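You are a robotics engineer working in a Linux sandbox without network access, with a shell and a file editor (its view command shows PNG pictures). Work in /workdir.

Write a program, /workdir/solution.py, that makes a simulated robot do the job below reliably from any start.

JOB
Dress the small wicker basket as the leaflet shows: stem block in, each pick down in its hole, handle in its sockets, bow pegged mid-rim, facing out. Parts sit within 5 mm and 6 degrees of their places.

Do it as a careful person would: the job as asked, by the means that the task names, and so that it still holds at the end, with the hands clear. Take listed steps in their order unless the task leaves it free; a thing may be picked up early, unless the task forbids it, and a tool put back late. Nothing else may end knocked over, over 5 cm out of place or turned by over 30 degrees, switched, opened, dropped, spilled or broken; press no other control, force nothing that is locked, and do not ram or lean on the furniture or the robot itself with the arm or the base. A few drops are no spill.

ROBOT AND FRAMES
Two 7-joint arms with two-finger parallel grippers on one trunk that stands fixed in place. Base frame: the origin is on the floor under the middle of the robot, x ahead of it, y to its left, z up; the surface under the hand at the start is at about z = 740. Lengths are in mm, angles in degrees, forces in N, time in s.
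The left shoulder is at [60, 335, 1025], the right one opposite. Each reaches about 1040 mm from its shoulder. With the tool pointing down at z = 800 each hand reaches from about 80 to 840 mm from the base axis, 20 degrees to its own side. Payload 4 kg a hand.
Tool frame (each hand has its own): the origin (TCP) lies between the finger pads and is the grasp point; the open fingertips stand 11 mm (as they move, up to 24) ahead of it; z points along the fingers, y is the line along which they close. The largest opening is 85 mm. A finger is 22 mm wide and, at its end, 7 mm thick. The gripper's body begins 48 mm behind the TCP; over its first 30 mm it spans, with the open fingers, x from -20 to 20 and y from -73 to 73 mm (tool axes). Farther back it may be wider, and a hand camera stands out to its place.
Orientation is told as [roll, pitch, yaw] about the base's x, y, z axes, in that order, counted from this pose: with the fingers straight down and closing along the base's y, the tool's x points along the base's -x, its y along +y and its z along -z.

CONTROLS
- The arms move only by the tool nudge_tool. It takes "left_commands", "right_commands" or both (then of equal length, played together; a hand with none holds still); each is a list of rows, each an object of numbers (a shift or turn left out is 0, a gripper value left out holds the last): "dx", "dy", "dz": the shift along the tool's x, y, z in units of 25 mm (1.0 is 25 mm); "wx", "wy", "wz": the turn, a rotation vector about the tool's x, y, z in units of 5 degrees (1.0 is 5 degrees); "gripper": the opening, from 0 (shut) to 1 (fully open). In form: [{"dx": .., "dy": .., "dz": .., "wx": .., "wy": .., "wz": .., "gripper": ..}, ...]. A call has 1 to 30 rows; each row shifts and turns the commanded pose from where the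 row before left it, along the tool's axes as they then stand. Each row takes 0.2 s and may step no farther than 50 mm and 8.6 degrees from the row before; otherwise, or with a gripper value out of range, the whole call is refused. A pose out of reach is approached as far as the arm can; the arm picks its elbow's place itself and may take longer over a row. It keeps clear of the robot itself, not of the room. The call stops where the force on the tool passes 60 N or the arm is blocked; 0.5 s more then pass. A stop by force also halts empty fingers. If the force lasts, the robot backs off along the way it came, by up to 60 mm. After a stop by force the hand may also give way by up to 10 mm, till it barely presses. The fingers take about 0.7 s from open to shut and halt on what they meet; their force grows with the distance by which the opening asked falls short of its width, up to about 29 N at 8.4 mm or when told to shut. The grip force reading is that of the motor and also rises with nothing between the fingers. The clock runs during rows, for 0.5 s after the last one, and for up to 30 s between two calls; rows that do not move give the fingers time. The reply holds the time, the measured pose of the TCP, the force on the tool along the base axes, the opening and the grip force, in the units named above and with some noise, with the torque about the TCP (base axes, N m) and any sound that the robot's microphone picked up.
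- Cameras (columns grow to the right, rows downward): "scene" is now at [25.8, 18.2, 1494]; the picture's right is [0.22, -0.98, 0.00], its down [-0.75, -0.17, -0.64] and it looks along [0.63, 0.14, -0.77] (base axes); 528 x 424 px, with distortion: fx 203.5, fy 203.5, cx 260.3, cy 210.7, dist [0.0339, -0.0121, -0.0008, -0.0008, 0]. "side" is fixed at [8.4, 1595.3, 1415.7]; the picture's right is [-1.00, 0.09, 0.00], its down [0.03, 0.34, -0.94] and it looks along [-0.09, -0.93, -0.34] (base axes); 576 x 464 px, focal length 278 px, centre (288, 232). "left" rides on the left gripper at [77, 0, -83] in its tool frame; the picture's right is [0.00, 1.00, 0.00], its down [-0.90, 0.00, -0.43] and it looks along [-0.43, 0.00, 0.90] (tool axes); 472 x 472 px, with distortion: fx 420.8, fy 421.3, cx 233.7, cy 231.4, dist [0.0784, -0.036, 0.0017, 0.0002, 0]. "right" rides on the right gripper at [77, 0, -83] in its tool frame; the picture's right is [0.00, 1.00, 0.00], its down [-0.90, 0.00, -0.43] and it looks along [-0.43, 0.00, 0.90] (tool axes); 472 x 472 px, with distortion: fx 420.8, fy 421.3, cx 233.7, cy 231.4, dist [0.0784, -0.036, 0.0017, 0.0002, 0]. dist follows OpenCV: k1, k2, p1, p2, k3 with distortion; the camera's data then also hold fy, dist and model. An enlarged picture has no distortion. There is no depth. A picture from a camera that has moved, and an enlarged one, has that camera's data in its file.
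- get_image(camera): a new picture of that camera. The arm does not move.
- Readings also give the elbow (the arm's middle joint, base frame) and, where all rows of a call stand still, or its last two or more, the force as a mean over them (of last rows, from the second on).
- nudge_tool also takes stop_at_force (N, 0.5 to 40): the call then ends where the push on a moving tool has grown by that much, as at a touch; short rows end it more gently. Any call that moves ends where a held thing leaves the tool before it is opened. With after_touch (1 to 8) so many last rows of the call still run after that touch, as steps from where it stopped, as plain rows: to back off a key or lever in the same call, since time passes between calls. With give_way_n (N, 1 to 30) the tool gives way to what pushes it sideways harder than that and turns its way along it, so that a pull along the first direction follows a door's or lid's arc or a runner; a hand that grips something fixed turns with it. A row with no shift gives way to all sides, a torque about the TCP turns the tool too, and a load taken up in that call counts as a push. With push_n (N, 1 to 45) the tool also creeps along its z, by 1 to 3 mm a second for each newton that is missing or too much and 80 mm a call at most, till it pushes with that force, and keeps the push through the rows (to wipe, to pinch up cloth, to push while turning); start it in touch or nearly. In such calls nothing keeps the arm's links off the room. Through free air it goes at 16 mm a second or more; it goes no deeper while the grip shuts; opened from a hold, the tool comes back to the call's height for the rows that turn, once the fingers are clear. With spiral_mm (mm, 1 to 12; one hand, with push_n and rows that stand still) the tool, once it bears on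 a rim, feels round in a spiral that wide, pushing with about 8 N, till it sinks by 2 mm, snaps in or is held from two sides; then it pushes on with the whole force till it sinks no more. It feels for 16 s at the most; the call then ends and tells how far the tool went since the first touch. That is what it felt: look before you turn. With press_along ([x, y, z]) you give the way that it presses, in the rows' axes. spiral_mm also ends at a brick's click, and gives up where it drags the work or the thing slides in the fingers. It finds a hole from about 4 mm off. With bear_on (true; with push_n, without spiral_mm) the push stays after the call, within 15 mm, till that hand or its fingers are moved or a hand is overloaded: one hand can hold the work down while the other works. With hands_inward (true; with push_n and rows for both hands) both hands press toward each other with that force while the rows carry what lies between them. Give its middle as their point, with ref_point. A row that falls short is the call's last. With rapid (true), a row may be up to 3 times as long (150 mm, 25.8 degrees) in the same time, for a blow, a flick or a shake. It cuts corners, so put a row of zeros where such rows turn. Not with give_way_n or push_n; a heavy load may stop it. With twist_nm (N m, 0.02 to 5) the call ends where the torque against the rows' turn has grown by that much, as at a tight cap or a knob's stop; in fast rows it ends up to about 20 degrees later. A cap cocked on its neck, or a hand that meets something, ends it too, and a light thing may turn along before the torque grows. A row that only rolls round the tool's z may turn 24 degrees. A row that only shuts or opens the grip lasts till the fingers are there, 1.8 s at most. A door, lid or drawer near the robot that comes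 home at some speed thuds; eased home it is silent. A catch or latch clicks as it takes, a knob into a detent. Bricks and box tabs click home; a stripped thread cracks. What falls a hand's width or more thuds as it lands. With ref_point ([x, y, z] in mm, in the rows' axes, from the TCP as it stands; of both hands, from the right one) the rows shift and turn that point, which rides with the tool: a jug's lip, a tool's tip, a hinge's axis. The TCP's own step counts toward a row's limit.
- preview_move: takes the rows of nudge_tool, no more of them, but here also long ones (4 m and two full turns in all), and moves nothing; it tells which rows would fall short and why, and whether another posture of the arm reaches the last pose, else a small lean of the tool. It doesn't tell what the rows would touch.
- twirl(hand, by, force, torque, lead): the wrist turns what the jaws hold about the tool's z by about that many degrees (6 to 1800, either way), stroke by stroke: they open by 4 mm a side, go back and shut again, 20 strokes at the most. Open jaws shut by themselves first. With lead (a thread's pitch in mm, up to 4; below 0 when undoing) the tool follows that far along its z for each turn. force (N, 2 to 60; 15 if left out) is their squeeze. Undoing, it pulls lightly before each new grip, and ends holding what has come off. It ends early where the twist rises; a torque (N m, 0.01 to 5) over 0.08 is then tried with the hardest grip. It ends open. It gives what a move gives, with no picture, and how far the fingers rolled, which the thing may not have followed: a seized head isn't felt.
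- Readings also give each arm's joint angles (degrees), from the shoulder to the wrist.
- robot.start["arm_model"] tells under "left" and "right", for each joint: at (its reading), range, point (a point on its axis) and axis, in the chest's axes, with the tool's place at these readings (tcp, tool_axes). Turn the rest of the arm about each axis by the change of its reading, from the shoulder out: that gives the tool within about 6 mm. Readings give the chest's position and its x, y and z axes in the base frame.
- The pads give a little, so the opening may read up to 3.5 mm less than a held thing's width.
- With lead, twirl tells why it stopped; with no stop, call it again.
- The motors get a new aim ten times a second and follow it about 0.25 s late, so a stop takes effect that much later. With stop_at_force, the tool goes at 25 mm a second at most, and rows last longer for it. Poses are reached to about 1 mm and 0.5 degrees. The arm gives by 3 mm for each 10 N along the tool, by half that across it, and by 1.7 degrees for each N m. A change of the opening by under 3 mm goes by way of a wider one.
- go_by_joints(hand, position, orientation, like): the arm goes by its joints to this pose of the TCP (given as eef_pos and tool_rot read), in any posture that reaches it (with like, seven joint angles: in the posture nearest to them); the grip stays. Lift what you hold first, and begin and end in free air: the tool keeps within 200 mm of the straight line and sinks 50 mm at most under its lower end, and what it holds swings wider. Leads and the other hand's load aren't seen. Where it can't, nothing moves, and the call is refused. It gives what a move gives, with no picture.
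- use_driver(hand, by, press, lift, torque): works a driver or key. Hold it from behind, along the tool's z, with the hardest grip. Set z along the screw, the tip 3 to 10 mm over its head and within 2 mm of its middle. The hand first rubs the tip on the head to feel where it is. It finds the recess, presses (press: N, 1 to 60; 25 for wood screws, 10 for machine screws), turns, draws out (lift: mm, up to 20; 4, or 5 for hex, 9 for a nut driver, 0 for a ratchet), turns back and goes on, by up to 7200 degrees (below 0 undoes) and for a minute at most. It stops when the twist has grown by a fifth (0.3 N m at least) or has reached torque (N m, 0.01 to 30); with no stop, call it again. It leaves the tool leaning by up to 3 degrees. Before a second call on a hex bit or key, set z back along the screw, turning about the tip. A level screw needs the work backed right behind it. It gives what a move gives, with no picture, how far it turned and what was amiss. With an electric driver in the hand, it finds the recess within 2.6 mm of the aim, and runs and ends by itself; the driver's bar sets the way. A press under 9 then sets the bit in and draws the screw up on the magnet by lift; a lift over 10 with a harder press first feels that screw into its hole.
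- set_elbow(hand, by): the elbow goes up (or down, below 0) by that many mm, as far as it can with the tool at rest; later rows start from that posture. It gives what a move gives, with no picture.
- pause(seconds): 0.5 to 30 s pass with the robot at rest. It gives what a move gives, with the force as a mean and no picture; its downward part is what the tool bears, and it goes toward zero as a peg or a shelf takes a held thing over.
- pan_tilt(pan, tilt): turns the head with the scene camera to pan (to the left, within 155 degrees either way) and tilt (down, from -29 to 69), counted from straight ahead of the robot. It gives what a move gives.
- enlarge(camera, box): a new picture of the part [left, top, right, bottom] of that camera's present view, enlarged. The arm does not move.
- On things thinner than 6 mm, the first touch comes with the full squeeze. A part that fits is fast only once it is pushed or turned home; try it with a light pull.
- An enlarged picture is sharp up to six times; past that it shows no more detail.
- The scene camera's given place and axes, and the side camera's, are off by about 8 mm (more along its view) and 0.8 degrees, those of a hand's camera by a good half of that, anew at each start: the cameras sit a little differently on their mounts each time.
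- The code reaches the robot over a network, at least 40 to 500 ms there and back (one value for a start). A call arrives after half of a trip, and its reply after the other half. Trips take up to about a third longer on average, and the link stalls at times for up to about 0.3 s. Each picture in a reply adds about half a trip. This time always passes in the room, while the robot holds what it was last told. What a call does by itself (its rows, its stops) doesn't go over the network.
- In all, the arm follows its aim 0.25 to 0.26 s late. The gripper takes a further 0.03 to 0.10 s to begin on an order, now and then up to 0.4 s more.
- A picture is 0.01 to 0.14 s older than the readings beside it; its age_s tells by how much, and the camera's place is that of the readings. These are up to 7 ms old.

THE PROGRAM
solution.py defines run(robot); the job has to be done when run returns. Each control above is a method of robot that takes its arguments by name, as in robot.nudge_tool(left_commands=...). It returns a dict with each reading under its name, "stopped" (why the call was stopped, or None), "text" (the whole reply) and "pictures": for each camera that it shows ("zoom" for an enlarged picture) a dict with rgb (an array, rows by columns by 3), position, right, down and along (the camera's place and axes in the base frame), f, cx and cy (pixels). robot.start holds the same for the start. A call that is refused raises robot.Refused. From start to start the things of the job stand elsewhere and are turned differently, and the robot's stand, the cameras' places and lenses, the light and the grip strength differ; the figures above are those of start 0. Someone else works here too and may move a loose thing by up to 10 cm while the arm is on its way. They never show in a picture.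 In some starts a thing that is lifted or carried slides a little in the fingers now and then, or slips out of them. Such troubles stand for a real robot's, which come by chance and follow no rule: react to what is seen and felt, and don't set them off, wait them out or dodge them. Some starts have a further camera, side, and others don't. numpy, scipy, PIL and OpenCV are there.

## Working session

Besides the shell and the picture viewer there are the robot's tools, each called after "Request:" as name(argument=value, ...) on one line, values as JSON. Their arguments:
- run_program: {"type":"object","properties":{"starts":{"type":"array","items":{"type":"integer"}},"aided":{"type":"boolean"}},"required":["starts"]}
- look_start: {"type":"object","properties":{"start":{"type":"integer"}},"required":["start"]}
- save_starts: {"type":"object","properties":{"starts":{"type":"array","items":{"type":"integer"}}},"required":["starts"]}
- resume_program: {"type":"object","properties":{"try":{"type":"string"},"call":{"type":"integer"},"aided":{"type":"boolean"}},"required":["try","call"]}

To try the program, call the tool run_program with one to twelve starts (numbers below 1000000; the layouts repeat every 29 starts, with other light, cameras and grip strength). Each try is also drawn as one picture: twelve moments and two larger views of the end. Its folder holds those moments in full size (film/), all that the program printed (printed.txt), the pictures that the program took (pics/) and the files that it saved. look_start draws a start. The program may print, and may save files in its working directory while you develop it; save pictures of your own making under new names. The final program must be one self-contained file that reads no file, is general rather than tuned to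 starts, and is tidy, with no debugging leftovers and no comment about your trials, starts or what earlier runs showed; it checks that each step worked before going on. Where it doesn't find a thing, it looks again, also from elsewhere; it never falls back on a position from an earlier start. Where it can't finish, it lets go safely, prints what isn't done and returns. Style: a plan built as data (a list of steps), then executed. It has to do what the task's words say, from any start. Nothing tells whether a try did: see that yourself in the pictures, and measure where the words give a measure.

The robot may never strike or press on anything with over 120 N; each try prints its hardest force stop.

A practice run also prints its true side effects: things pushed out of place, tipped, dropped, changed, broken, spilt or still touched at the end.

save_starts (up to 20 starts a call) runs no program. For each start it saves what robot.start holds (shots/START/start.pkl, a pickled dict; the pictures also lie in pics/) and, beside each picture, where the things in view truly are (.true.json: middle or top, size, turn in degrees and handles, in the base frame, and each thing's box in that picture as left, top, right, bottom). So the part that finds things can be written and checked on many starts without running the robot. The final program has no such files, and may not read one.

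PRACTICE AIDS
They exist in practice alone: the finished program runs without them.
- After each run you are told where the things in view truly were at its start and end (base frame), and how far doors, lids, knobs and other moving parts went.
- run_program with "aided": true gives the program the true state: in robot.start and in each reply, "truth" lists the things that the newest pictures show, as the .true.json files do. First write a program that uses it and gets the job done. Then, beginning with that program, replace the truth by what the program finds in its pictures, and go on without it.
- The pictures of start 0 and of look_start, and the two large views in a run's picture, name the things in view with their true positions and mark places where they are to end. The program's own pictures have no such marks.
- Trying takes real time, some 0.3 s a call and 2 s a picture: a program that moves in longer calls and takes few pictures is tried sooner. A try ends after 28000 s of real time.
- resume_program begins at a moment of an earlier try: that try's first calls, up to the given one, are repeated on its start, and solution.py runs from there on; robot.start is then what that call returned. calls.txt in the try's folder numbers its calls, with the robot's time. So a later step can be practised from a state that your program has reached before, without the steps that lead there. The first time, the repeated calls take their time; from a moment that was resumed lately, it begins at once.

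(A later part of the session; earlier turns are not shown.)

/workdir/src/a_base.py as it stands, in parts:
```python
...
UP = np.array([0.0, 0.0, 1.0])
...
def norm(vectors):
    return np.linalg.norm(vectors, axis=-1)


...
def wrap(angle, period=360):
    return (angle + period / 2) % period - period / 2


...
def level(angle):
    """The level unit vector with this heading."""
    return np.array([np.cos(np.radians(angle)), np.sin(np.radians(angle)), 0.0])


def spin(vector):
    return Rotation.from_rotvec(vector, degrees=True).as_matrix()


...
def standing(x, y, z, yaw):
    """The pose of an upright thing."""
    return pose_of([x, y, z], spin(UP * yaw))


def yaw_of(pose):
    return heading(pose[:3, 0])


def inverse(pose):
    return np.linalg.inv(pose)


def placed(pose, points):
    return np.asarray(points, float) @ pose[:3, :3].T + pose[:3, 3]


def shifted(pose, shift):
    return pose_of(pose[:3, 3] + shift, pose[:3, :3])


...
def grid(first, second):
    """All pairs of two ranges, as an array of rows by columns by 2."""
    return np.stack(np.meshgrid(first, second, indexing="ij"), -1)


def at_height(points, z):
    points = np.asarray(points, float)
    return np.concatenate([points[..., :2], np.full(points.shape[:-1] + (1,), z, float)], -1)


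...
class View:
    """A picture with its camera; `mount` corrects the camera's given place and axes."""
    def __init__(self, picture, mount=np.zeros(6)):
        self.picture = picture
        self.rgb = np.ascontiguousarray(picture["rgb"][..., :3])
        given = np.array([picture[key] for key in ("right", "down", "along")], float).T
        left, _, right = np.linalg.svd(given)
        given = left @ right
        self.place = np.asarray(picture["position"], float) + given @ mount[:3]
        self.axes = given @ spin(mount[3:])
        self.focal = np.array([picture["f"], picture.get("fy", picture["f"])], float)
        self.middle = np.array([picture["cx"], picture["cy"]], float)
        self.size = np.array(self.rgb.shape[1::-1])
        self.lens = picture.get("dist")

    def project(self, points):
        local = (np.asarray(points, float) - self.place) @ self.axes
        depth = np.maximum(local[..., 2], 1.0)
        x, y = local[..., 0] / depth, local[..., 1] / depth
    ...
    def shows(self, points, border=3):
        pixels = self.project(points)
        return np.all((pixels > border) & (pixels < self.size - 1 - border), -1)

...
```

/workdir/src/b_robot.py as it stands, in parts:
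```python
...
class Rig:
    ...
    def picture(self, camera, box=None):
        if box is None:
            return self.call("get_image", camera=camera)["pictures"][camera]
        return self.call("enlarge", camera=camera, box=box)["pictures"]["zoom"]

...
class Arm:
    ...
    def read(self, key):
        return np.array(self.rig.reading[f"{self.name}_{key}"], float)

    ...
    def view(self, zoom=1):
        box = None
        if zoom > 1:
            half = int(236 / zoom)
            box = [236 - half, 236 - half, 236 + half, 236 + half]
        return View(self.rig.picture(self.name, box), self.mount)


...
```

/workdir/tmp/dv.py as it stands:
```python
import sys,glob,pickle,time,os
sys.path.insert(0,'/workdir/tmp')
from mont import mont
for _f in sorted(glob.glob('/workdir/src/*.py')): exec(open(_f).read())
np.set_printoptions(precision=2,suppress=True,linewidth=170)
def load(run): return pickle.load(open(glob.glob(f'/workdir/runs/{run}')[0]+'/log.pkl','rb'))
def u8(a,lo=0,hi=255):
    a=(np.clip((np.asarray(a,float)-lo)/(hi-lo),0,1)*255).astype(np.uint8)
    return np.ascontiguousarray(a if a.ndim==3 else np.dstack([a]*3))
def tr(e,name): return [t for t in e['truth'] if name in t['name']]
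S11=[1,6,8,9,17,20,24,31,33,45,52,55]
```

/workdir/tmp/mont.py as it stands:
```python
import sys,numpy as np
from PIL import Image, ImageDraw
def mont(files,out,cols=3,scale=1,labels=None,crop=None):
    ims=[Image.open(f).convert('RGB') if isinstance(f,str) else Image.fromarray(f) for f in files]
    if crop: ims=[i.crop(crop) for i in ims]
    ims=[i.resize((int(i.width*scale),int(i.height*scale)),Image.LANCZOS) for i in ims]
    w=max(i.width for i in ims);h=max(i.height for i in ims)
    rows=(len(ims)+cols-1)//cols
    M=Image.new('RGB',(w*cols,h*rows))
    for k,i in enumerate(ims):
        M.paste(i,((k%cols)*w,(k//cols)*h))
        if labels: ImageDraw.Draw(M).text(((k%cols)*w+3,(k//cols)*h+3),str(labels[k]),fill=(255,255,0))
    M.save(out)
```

View /workdir/tmp/a.png

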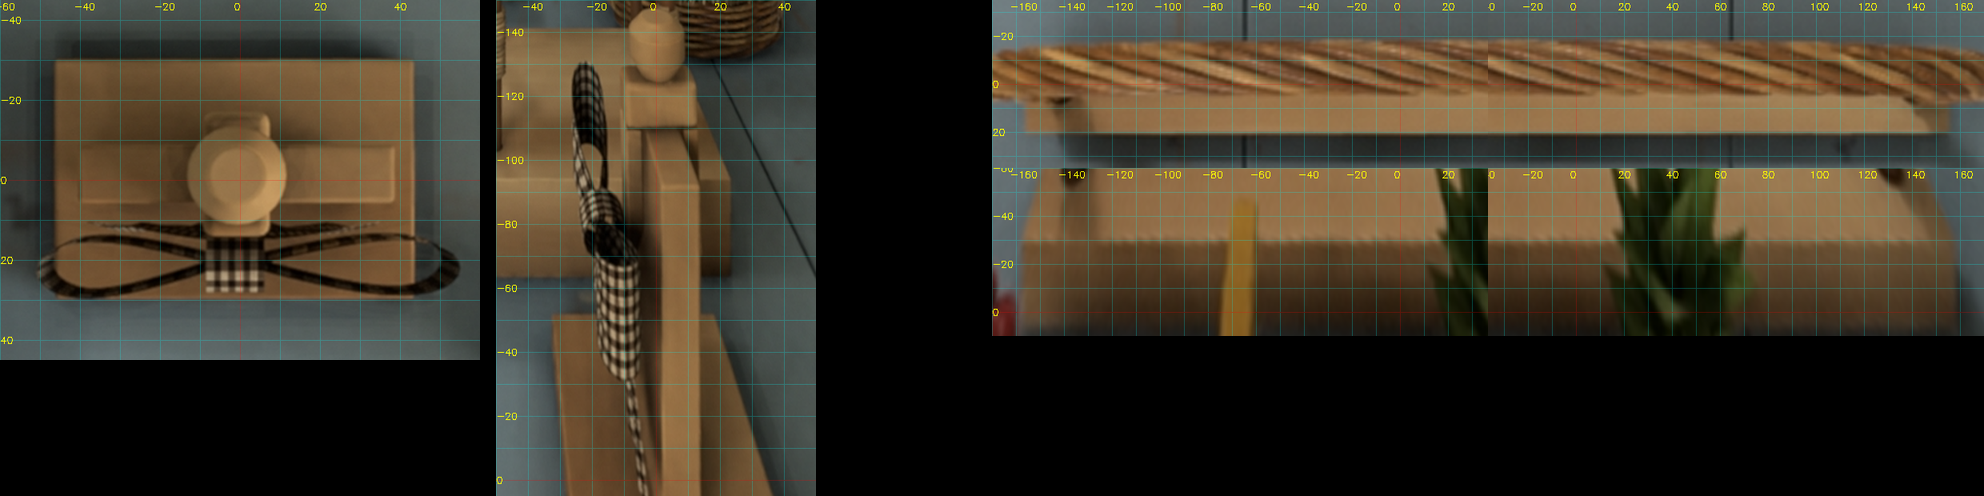

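```bash
cd /workdir && python - <<'E'
s=open('src/a_base.py').read()
s=s.replace('''        self.lens = picture.get("dist")
''','''        self.lens = picture.get("dist")
        coarse = self.rgb[::6, ::6].reshape(-1, 3) + 4.0
        coarse = coarse[coarse.max(1) > 50]
        self.cast = np.percentile(np.log(coarse[:, 0] / coarse[:, 2]), 8) if len(coarse) else 0.0
''')
s+='''
    def tones(self, points):
        """Warmth (0 on the table's paint, 0.8 on wood), greenness and lightness."""
        red, green, blue = np.moveaxis(np.log(self.colours(points) + 4), -1, 0)
        return np.stack([red - blue - self.cast, green - (red + blue) / 2, (red + green + blue) / 3], -1)

    def wood(self, points):
        """From 0 where the table or something grey is seen to 1 where wood or wicker is."""
        return np.clip((self.tones(points)[..., 0] - 0.3) / 0.35, 0, 1)
'''
open('src/a_base.py','w').write(s)
E
cat > src/c_parts.py <<'E'


# ---------------------------------------------------------------- the kit
# A thing's frame has its origin at the middle of its foot; x points from front to back.

TABLE = 740.0
BLOCK = np.array([56.0, 252.0, 45.0])
RACK = np.array([190.0, 116.0, 40.0])
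HOLDER = np.array([316.0, 38.0, 34.0])
STAND = np.array([60.0, 90.0, 12.0])

BLOCK_HOLES = np.array([(18, 94.5 - 42 * index, 45) for index in range(6)]
                       + [(-18, 115.5 - 42 * index, 45) for index in range(6)])
RACK_HOLES = np.array([(x, y, 10.0) for x in (-75, 0, 75) for y in (-38, 38)])

RIM_TOP, RIM_RADIUS, RIM_STRAIGHT = 110.0, 56.0, 98.0
BASKET_FLOOR = 6.0
SOCKETS = np.array([(0, 141.0, 105.0), (0, -141.0, 105.0)])
HEAD_TONES = {"berry": (1.25, -0.44), "cotton": (0.3, 0.02), "star": (1.35, 0.29),
              "eucalyptus": (0.0, 0.2), "willow": (0.92, 0.53), None: (0.82, 0.08)}
LENGTHS = {"berry": 155, "cotton": 149, "star": 166, "eucalyptus": 171, "willow": 205}


def rectangle(size, grow=0.0, pitch=4.0):
    """Points along the outline of a box's top, and the outward directions there."""
    points, normals = [], []
    for axis, sign in itertools.product((0, 1), (-1, 1)):
        normal, along = np.eye(3)[axis] * sign, np.eye(3)[1 - axis]
        reach = size[1 - axis] / 2 + grow - pitch
        for offset in np.linspace(-reach, reach, int(2 * reach / pitch) + 1):
            points.append(normal * (size[axis] / 2 + grow) + along * offset + UP * size[2])
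            normals.append(normal)
    return np.array(points), np.array(normals)


def oval(radius, z, pitch=4.0):
    """Points along the basket's rim at this radius, and the outward directions there."""
    points, normals = [], []
    for sign in (-1, 1):
        for y in np.arange(-RIM_STRAIGHT, RIM_STRAIGHT, pitch):
            points.append([sign * radius, sign * y, z])
            normals.append([sign, 0, 0])
        for angle in np.arange(0, 180, np.degrees(pitch / radius)):
            points.append(sign * (level(angle) * radius + [0, RIM_STRAIGHT, 0]) + UP * z)
            normals.append(sign * level(angle))
    return np.array(points), np.array(normals, float)


def filled(size, pitch=4.0):
    """Points all over a box's top."""
    spans = [np.linspace(-side / 2 + pitch / 2, side / 2 - pitch / 2, int(side / pitch)) for side in size[:2]]
    return at_height(grid(*spans).reshape(-1, 2), size[2])
E
cat > src/d_vision.py <<'E'


# ---------------------------------------------------------------- finding things

WORK_AREA = ((220, 880), (-520, 720))


def box_marks(size):
    """Marks of a wooden box: (heights at which wood is looked for, points, weight)."""
    heights = (3, size[2])
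    return [(heights, filled(size), 1), (heights, rectangle(size, 10)[0], -1)]


def ring(radius, angles):
    return np.array([level(angle) * radius for angle in angles])


MARKS = {
    "block": box_marks(BLOCK),
    "rack": box_marks(RACK),
    "holder": box_marks(HOLDER),
    "basket": [((104,), oval(RIM_RADIUS, 0)[0], 1),
               ((104,), oval(RIM_RADIUS - 18, 0)[0], -0.5),
               ((104, 5), oval(RIM_RADIUS + 16, 0)[0], -0.5)],
    "stand": [((STAND[2],), filled(STAND), 0.5), ((3, STAND[2]), rectangle(STAND, 10)[0], -0.5),
              ((135,), ring(4, range(0, 360, 60)), 0.5), ((135,), ring(20, range(-80, 81, 20)), -0.5)],
}


def best_places(layers, cells, yaws, count, apart):
    """The best (score, x, y, yaw) for layers of (map over the cells, points, weight)."""
    pitch = cells[1, 0, 0] - cells[0, 0, 0]
    scores = np.zeros((len(yaws),) + cells.shape[:2], np.float32)
    for score, yaw in zip(scores, yaws):
        for image, points, weight in layers:
            offsets = np.rint((points @ spin(UP * yaw).T)[:, :2] / pitch).astype(int)
            half = np.abs(offsets).max(0)
            kernel = np.zeros(2 * half + 1, np.float32)
            np.add.at(kernel, tuple((offsets + half).T), weight / len(points))
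            score += cv2.filter2D(image.astype(np.float32), -1, kernel, borderType=cv2.BORDER_REPLICATE)
    best, places = scores.max(0), []
    for _ in range(count):
        index = np.unravel_index(best.argmax(), best.shape)
        places.append((float(best[index]), *cells[index], yaws[scores[:, index[0], index[1]].argmax()]))
        best[norm(cells - cells[index]) < apart] = -9
    return places


def candidates(views, name, count=3, area=WORK_AREA, yaws=np.arange(-90, 90, 3.0)):
    """Rough poses of a thing on the table, as (score, pose), the best first."""
    cells = grid(np.arange(*area[0], 4.0), np.arange(*area[1], 4.0))

    def wood_at(z):
        points = at_height(cells, TABLE + z)
        seen = np.array([view.shows(points) for view in views])
        return ((seen * [view.wood(points) for view in views]).sum(0) + 0.005) / (seen.sum(0) + 0.01)

    layers = [(np.min([wood_at(z) for z in heights], 0), points, weight)
              for heights, points, weight in MARKS[name]]
    return [(score, standing(x, y, TABLE, yaw))
            for score, x, y, yaw in best_places(layers, cells, yaws, count, 90)]


def fit_level(pose, misfit, scale):
    """The upright pose near the given one with the least misfit, and what misfit remains."""
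    def posed(values):
        return standing(values[0], values[1], pose[2, 3], values[2])

    start = np.array([pose[0, 3], pose[1, 3], yaw_of(pose)])
    fit = least_squares(lambda values: np.r_[misfit(posed(values)).ravel(), (values - start) * 0.01],
                        start, loss="cauchy", f_scale=scale)
    return posed(fit.x), misfit(posed(fit.x))


def fit_outline(view, pose, outline):
    """Fits an outline to the edge of the wood; gives the pose and the share of it that fits."""
    points, normals = outline
    for reach in (14, 5, 3):
        offsets = np.arange(-reach - 3, reach + 3.1, 0.5)
        lines = placed(pose, points[:, None] + normals[:, None] * offsets[:, None])
        colours = view.colours(lines)
        warmth = (colours[..., 0] - colours[..., 2] * np.exp(view.cast + 0.15)).clip(0)
        warmth /= np.percentile(warmth, 85) + 1
        fall = -ndimage.gaussian_filter1d(warmth, 2, axis=1, order=1)[:, 6:-6]
        peak = fall.argmax(1)
        near = np.abs(np.arange(fall.shape[1]) - peak[:, None]) <= 3
        weights = near * fall.clip(1e-6) ** 2
        edges = points + normals * ((weights @ offsets[6:-6]) / weights.sum(1))[:, None]
        found = (fall.max(1) > 0.04) & view.shows(lines[:, 0]) & view.shows(lines[:, -1])
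        if found.sum() < 10:
            return pose, 0.0
        edges = placed(pose, edges[found])
        pose, misfit = fit_level(pose, lambda trial: np.sum(
            (placed(inverse(trial), edges) - points[found]) * normals[found], 1), reach / 4)
    return pose, float(np.sum(np.abs(misfit) < 1.5) / len(points))


def dark_spot(view, point, radius):
    """The middle of the round dark spot on wood that lies near this point, or None."""
    span = np.arange(-radius - 4, radius + 4.1, 0.25)
    offsets = at_height(grid(span, span), 0)
    distance = norm(offsets)
    if not view.shows(point + offsets[[0, 0, -1, -1], [0, -1, 0, -1]]).all():
        return None
    for _ in range(3):
        red = view.colours(point + offsets)[..., 0]
        around = red[(distance > radius + 2) & (distance < radius + 3.5)]
        dark = np.clip((0.72 - red / np.median(around + 1)) / 0.25, 0, 1) * (distance < radius + 2)
        if dark.sum() < 10:
            return None
        point = point + np.tensordot(dark, offsets, 2) / dark.sum()
    size = np.sqrt(dark.sum() / np.pi) * 0.25
    clean = np.percentile(around, 10) > 0.7 * np.median(around)
    return point if clean and 0.7 < size / radius < 1.25 else None


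def block_holes(view, pose, reach, swing, among=range(12)):
    """The block's holes near a rough pose: the fitted pose and the holes seen, by number."""
    model = BLOCK_HOLES[list(among)]
    span = np.arange(-130 - reach, 130 + reach, 1.0)
    cells = grid(span + pose[0, 3], span + pose[1, 3])
    light = np.log(view.colours(at_height(cells, pose[2, 3] + BLOCK[2]))[..., 0] + 10)
    spots = cv2.GaussianBlur(cv2.morphologyEx(light, cv2.MORPH_BLACKHAT, np.ones((11, 11))), (0, 0), 2)
    spots = np.minimum(spots - 2 * cv2.filter2D(spots, -1, _ring_kernel(9)), 0.5)
    yaws = yaw_of(pose) + np.arange(-swing, swing + 0.1, 1.0)
    _, x, y, yaw = best_places([(spots, model, 1)], cells, yaws, 1, 0, reach)[0]
    pose = standing(x, y, pose[2, 3], yaw)
    holes = {index: dark_spot(view, placed(pose, BLOCK_HOLES[index]), 3.3) for index in among}
    holes = {index: hole for index, hole in holes.items() if hole is not None}
    return holes
E
python - <<'E'
s=open('/workdir/src/d_vision.py').read()
s=s[:s.index('def block_holes')]+'''def block_holes(view, pose, reach, swing, among=range(12)):
    """The block's holes that are seen near a rough pose of it, by their numbers."""
    span = np.arange(-130 - reach, 130 + reach, 1.0)
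    cells = grid(span + pose[0, 3], span + pose[1, 3])
    light = np.log(view.colours(at_height(cells, pose[2, 3] + BLOCK[2]))[..., 0] + 10)
    around = np.min([np.roll(light, np.rint(shift[:2]).astype(int), (0, 1))
                     for shift in ring(7, range(0, 360, 45))], 0)
    spots = cv2.GaussianBlur(np.clip(around - light, 0, 0.6), (0, 0), 1.5)
    yaws = yaw_of(pose) + np.arange(-swing, swing + 0.1, 1.0)
    allowed = norm(cells - pose[:2, 3]) <= reach
    _, x, y, yaw = best_places([(spots, BLOCK_HOLES[list(among)], 1)], cells, yaws, 1, allowed)[0]
    pose = standing(x, y, pose[2, 3], yaw)
    holes = {index: dark_spot(view, placed(pose, BLOCK_HOLES[index]), 3.3) for index in among}
    return {index: hole for index, hole in holes.items() if hole is not None}


def fit_block(pose, holes):
    """The block's pose from its holes, and how many of them agree with it."""
    if len(holes) < 2:
        return pose, 0
    model, seen = BLOCK_HOLES[list(holes)], np.array(list(holes.values()))
    pose = shifted(pose, at_height(np.median(seen - placed(pose, model), 0), 0))
    pose, misfit = fit_level(pose, lambda trial: (placed(trial, model) - seen)[:, :2], 1.5)
    return pose, int(np.sum(norm(misfit) < 2))


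def head_kind(view, foot, yaw):
    """The kind of pick that stands with its foot here, or None."""
    patch = at_height(grid(np.arange(-4, 4.1), np.arange(-9, 9.1)).reshape(-1, 2), 0) @ spin(UP * yaw).T
    tones = np.array(list(HEAD_TONES.values()))
    votes = {}
    for kind, length in LENGTHS.items():
        seen = view.tones(foot + patch + UP * (length - 18))[:, None, :2]
        nearest = norm((seen - tones) * [1, 2]).argmin(1)
        votes[kind] = np.mean(nearest == list(HEAD_TONES).index(kind))
    kind = max(votes, key=votes.get)
    return kind, votes[kind]
'''
s=s.replace('def best_places(layers, cells, yaws, count, apart):','def best_places(layers, cells, yaws, count, allowed=True):')
s=s.replace('best, places = scores.max(0), []','best, places = np.where(allowed, scores.max(0), -9), []').replace('< apart] = -9','< 90] = -9').replace('yaws, count, 90)','yaws, count)')
open('/workdir/src/d_vision.py','w').write(s)
E
cat > tmp/t1.py <<'E'
exec(open('/workdir/tmp/dv.py').read())
def f(p): return '(%4.0f %4.0f %3.0f)'%(p[0,3],p[1,3],yaw_of(p))
for s in S11:
    L=load(f'011_start{s}'); V=[View(L[i]['pic']) for i in (1,2,3)]; e=L[0]
    c=lambda n:np.array([t['centre'] for t in tr(e,n)])
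    pk=c('pick'); T={'block':c('block'),'basket':c('wicker'),'holder':c('handle'),'stand':c('bow')+[6,1,0],'rack':np.array([pk[pk[:,1]>200].mean(0),pk[pk[:,1]<200].mean(0)])}
    t0=time.time(); o=''
    for n in T:
        C=candidates(V,n,3 if n=='rack' else 2,**({'yaws':np.arange(-30,31,6.)} if n=='stand' else {}))
        o+=' %s '%n+' '.join('%.2f/%.0f'%(sc,norm(T[n][:,:2]-p[:2,3]).min()) for sc,p in C)
    print(s,o,'%.1fs'%(time.time()-t0))
E
python tmp/t1.py
```

```text
1  block 0.96/8 0.56/262 basket 0.59/11 0.55/172 holder 0.84/16 0.56/92 stand 0.85/10 0.73/106 rack 0.85/12 0.73/9 0.59/411 2.6s
6  block 0.89/9 0.64/136 basket 0.60/8 0.46/113 holder 0.86/17 0.54/109 stand 0.90/14 0.68/80 rack 0.86/7 0.66/8 0.61/351 2.4s
8  block 0.96/23 0.62/142 basket 0.57/163 0.46/293 holder 0.82/21 0.54/110 stand 0.86/23 0.68/643 rack 0.87/22 0.74/22 0.52/397 2.3s
9  block 0.99/10 0.60/460 basket 0.62/12 0.51/156 holder 0.80/11 0.57/101 stand 0.82/10 0.72/108 rack 0.83/8 0.75/5 0.48/177 2.4s
17  block 0.97/23 0.57/283 basket 0.55/144 0.46/301 holder 0.85/31 0.63/1065 stand 0.89/16 0.70/203 rack 0.87/18 0.81/27 0.58/382 2.8s
20  block 0.96/1 0.55/157 basket 0.57/4 0.52/167 holder 0.83/14 0.53/94 stand 0.87/10 0.74/187 rack 0.82/4 0.75/10 0.62/354 2.3s
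24  block 0.96/12 0.55/297 basket 0.58/9 0.52/439 holder 0.83/4 0.53/89 stand 0.78/16 0.70/187 rack 0.79/11 0.70/7 0.64/360 2.4s
31  block 0.95/20 0.55/431 basket 0.59/21 0.50/453 holder 0.77/15 0.52/82 stand 0.79/33 0.73/63 rack 0.80/26 0.73/21 0.68/351 2.6s
33  block 0.98/4 0.60/250 basket 0.56/8 0.52/175 holder 0.84/6 0.66/1066 stand 0.85/9 0.76/205 rack 0.84/9 0.78/7 0.55/383 2.7s
45  block 0.97/25 0.59/230 basket 0.55/29 0.53/120 holder 0.85/31 0.55/112 stand 0.88/25 0.75/183 rack 0.85/23 0.77/28 0.61/346 2.4s
52  block 0.92/11 0.54/412 basket 0.54/8 0.51/423 holder 0.81/2 0.54/93 stand 0.80/14 0.72/81 rack 0.82/11 0.73/12 0.64/360 2.7s
55  block 0.97/13 0.56/217 basket 0.54/15 0.48/123 holder 0.85/29 0.69/1071 stand 0.89/10 0.74/201 rack 0.87/11 0.78/16 0.56/238 3.2s
```

```bash
cd /workdir && python - <<'E'
s=open('/workdir/src/d_vision.py').read()
s=s.replace('''    "basket": [((104,), oval(RIM_RADIUS, 0)[0], 1),
               ((104,), oval(RIM_RADIUS - 18, 0)[0], -0.5),
               ((104, 5), oval(RIM_RADIUS + 16, 0)[0], -0.5)],''','''    "basket": [((104,), oval(RIM_RADIUS, 0)[0], 0.7), ((104, 30), oval(RIM_RADIUS - 22, 0)[0], 0.3),
               ((104, 5), oval(RIM_RADIUS + 18, 0)[0], -1)],''')
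open('/workdir/src/d_vision.py','w').write(s)
E
cat > tmp/t2.py <<'E'
exec(open('/workdir/tmp/dv.py').read())
rng=np.random.default_rng(0); ims=[]
def d(p,t,yaw): return '(%4.1f %4.1f %4.1f)'%(p[0,3]-t[0],p[1,3]-t[1],wrap(yaw_of(p)-yaw,180))
for s in S11:
    L=load(f'011_start{s}'); V=[View(e['pic']) for e in L]; e=L[0]
    c=lambda n:np.array([t['centre'] for t in tr(e,n)])
    pk=c('pick'); by=tr(e,'wicker')[0]['yaw']+90; ky=tr(e,'block')[0]['yaw']+90
    o=' '.join('%.2f/%.0f'%(sc,norm(c('wicker')[0,:2]-p[:2,3])) for sc,p in candidates(V[:4],'basket',2))
    def g(t,yaw): return standing(t[0]+rng.uniform(-8,8),t[1]+rng.uniform(-8,8),TABLE,yaw+rng.uniform(-3,3))
    for i in (7,10):
        p=standing(*(c('block')[0,:2]+rng.uniform(-20,20,2)),TABLE,ky+3); h=block_holes(V[i],p,40,8)
        p=standing(*p[:3,3],ky+3); p,n=fit_block(p,h); o+=f' blk{n}'+d(p,c('block')[0],ky)
    for n,i,t,yaw,out in (('bsk',6,c('wicker')[0],by,oval(61.5,104)),('hold',4,c('handle')[0],0,rectangle(HOLDER)),('rackL',5,pk[pk[:,1]>200].mean(0),0,rectangle(RACK)),('rackR',9,pk[pk[:,1]<200].mean(0),0,rectangle(RACK)),('stand',8,c('bow')[0]+[6,1,0],0,rectangle(STAND))):
        p,q=fit_outline(V[i],g(t,yaw),out); o+=f' {n} {q:.2f}'+d(p,t,yaw)
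        if 'rack' in n: o+=''.join('%s%d'%(k[0],min(9,v*10)) for k,v in (head_kind(V[i],f,yaw_of(p)) for f in placed(p,RACK_HOLES)))
        if s in(24,) :
            im=cv2.resize(V[i].rgb,None,fx=2,fy=2,interpolation=cv2.INTER_CUBIC)
            for uv in V[i].project(placed(p,out[0])): cv2.circle(im,tuple(np.rint(uv*2+.5).astype(int)),1,(0,255,0),-1)
            ims.append(im[130:830])
    print(s,o)
mont([ims[0],ims[1][:,300:700],ims[4][:,300:700]],'tmp/a.png',3,.7)
cv2.imwrite('tmp/a.png',np.hstack([ims[0],ims[1][:,400:600],ims[4][:,330:600]])[...,::-1])
E
python tmp/t2.py
```

```text
1 0.84/8 0.59/172 blk7( 2.2 -1.8  0.0) blk12( 1.3 -4.1  0.1) bsk 0.52( 3.9  0.3 -0.6) hold 0.57( 7.3 -5.8 -0.5) rackL 0.34( 0.9 -3.4 -0.2)c9b9e9s5w9w9 rackR 0.64(-0.2 -5.4 -0.3)c9s7b9e9w9w9 stand 1.00(-0.6 -3.6 -0.1)
6 0.87/2 0.75/158 blk7(-0.8 -2.5 -0.3) blk12(-4.6  2.0 -0.2) bsk 0.51( 0.4  2.6  0.4) hold 0.92( 1.2 -6.2 -0.1) rackL 0.37(-1.5 -1.8 -0.1)c9b9e9s5w9w9 rackR 0.66(-3.0  3.2 -0.0)c9s8b9e9w9w9 stand 1.00(-3.1  4.9  0.2)
8 0.89/25 0.65/186 blk12(-2.9  1.8 -0.4) blk12(-1.4 -4.9 -0.8) bsk 0.79(-2.9  0.8  0.4) hold 0.95(-2.9 -0.3  0.0) rackL 0.62(-3.1  3.4  0.1)c9b9e9s6w9w9 rackR 0.63(-2.2 -4.0 -0.6)c9s9b9e9w9w9 stand 0.90(-2.2 -2.4 -0.3)
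9 0.85/12 0.60/272 blk12(-1.5  0.6 -0.4) blk12(-0.6 -3.7 -1.0) bsk 0.82(-1.4 -0.1 -0.5) hold 0.92(-0.8 -1.7 -0.0) rackL 0.64(-0.6  1.8 -0.2)c9b9e9s6w9w9 rackR 0.64(-1.0 -5.2 -0.8)c9s8b9e9w9w9 stand 0.97(-0.4 -3.1 -0.7)
17 0.79/29 0.58/151 blk12(-3.2 -0.1 -0.4) blk6(-4.9  4.3 -0.0) bsk 0.79(-3.6  2.3 -0.6) hold 0.95(-4.6 -3.4 -0.2) rackL 0.61(-4.6  0.2 -0.3)c9b9e9s5w9w9 rackR 0.33(-5.9  5.8  0.3)c9s8b9e9w9w9 stand 0.77(-3.5  8.0 -0.0)
20 0.87/4 0.66/159 blk12( 1.0 -3.5 -0.9) blk12( 5.1  1.9 -0.4) bsk 0.85( 0.8 -1.9 -0.0) hold 0.93( 1.5 -6.0 -0.2) rackL 0.65( 1.3 -1.9 -0.3)c9b9e9s6w9w9 rackR 0.64( 6.7  2.6  0.2)c9s6b9e9w9w9 stand 1.00( 6.1  3.9  0.1)
24 0.92/9 0.58/281 blk12( 1.0 -2.5 -0.3) blk7( 4.8 -6.7  0.7) bsk 0.85( 0.6 -3.5 -0.3) hold 0.92( 2.0 -6.1 -0.8) rackL 0.65( 1.3 -2.0 -0.6)c9b9e9s7w9w9 rackR 0.35( 0.6 -6.0  0.3)c9s9b9e9w9w9 stand 0.74( 3.6 -6.3  0.2)
31 0.82/21 0.65/167 blk12(-5.1 -3.7  0.0) blk12(-0.2 -1.7  0.2) bsk 0.96(-4.8 -3.6  0.0) hold 0.92(-3.8 -6.9  0.0) rackL 0.66(-4.3 -3.7  0.0)c9b9e9s7w9w9 rackR 0.65(-1.0 -1.2  0.1)c9s9b9e9w9w9 stand 1.00(-0.9  0.8  0.4)
33 0.81/7 0.59/168 blk12( 6.3  3.0 -0.1) blk10(-3.7 -0.8  0.2) bsk 0.96( 7.9  3.9 -0.1) hold 0.82(-13.2  0.5 -0.2) rackL 0.66( 8.4  3.7 -0.3)c9b9e9s8w9w9 rackR 0.49(-3.8  0.9 -0.1)c9s9b9e9w9w9 stand 0.97(-2.7  2.7  0.2)
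45 0.85/27 0.72/145 blk12(-6.3 -1.6 -0.5) blk12(-5.3 -1.2 -0.2) bsk 0.99(-5.3 -1.8 -0.3) hold 0.92(-3.1 -5.1 -0.2) rackL 0.65(-4.0 -1.6 -0.2)c9b9e9s8w9w9 rackR 0.64(-4.4  1.6  0.2)c9s8b9e9w9w9 stand 0.93(-4.8  2.6  0.1)
52 0.77/10 0.67/142 blk12(-3.2  1.8 -0.2) blk12( 0.5  2.1  0.6) bsk 1.00(-3.6  0.8 -0.6) hold 0.80(-0.9 -2.4 -0.2) rackL 0.66(-2.6  1.4 -0.4)c9b9e9s7w9w9 rackR 0.64( 2.7  1.8  0.2)c9s8b9e9w9w9 stand 0.91( 2.4  3.8  0.3)
55 0.88/15 0.78/127 blk8(-2.5 -0.1  0.2) blk5( 0.1  3.0  0.2) bsk 0.60(-2.8 -3.9  0.9) hold 0.94(-0.7 -3.3  0.1) rackL 0.38(-2.1  1.1  0.4)c9b9e9s6w9w9 rackR 0.31( 0.4  1.9  0.2)c9s4b9e9w8w9 stand 0.77( 1.4  4.8  0.3)
```

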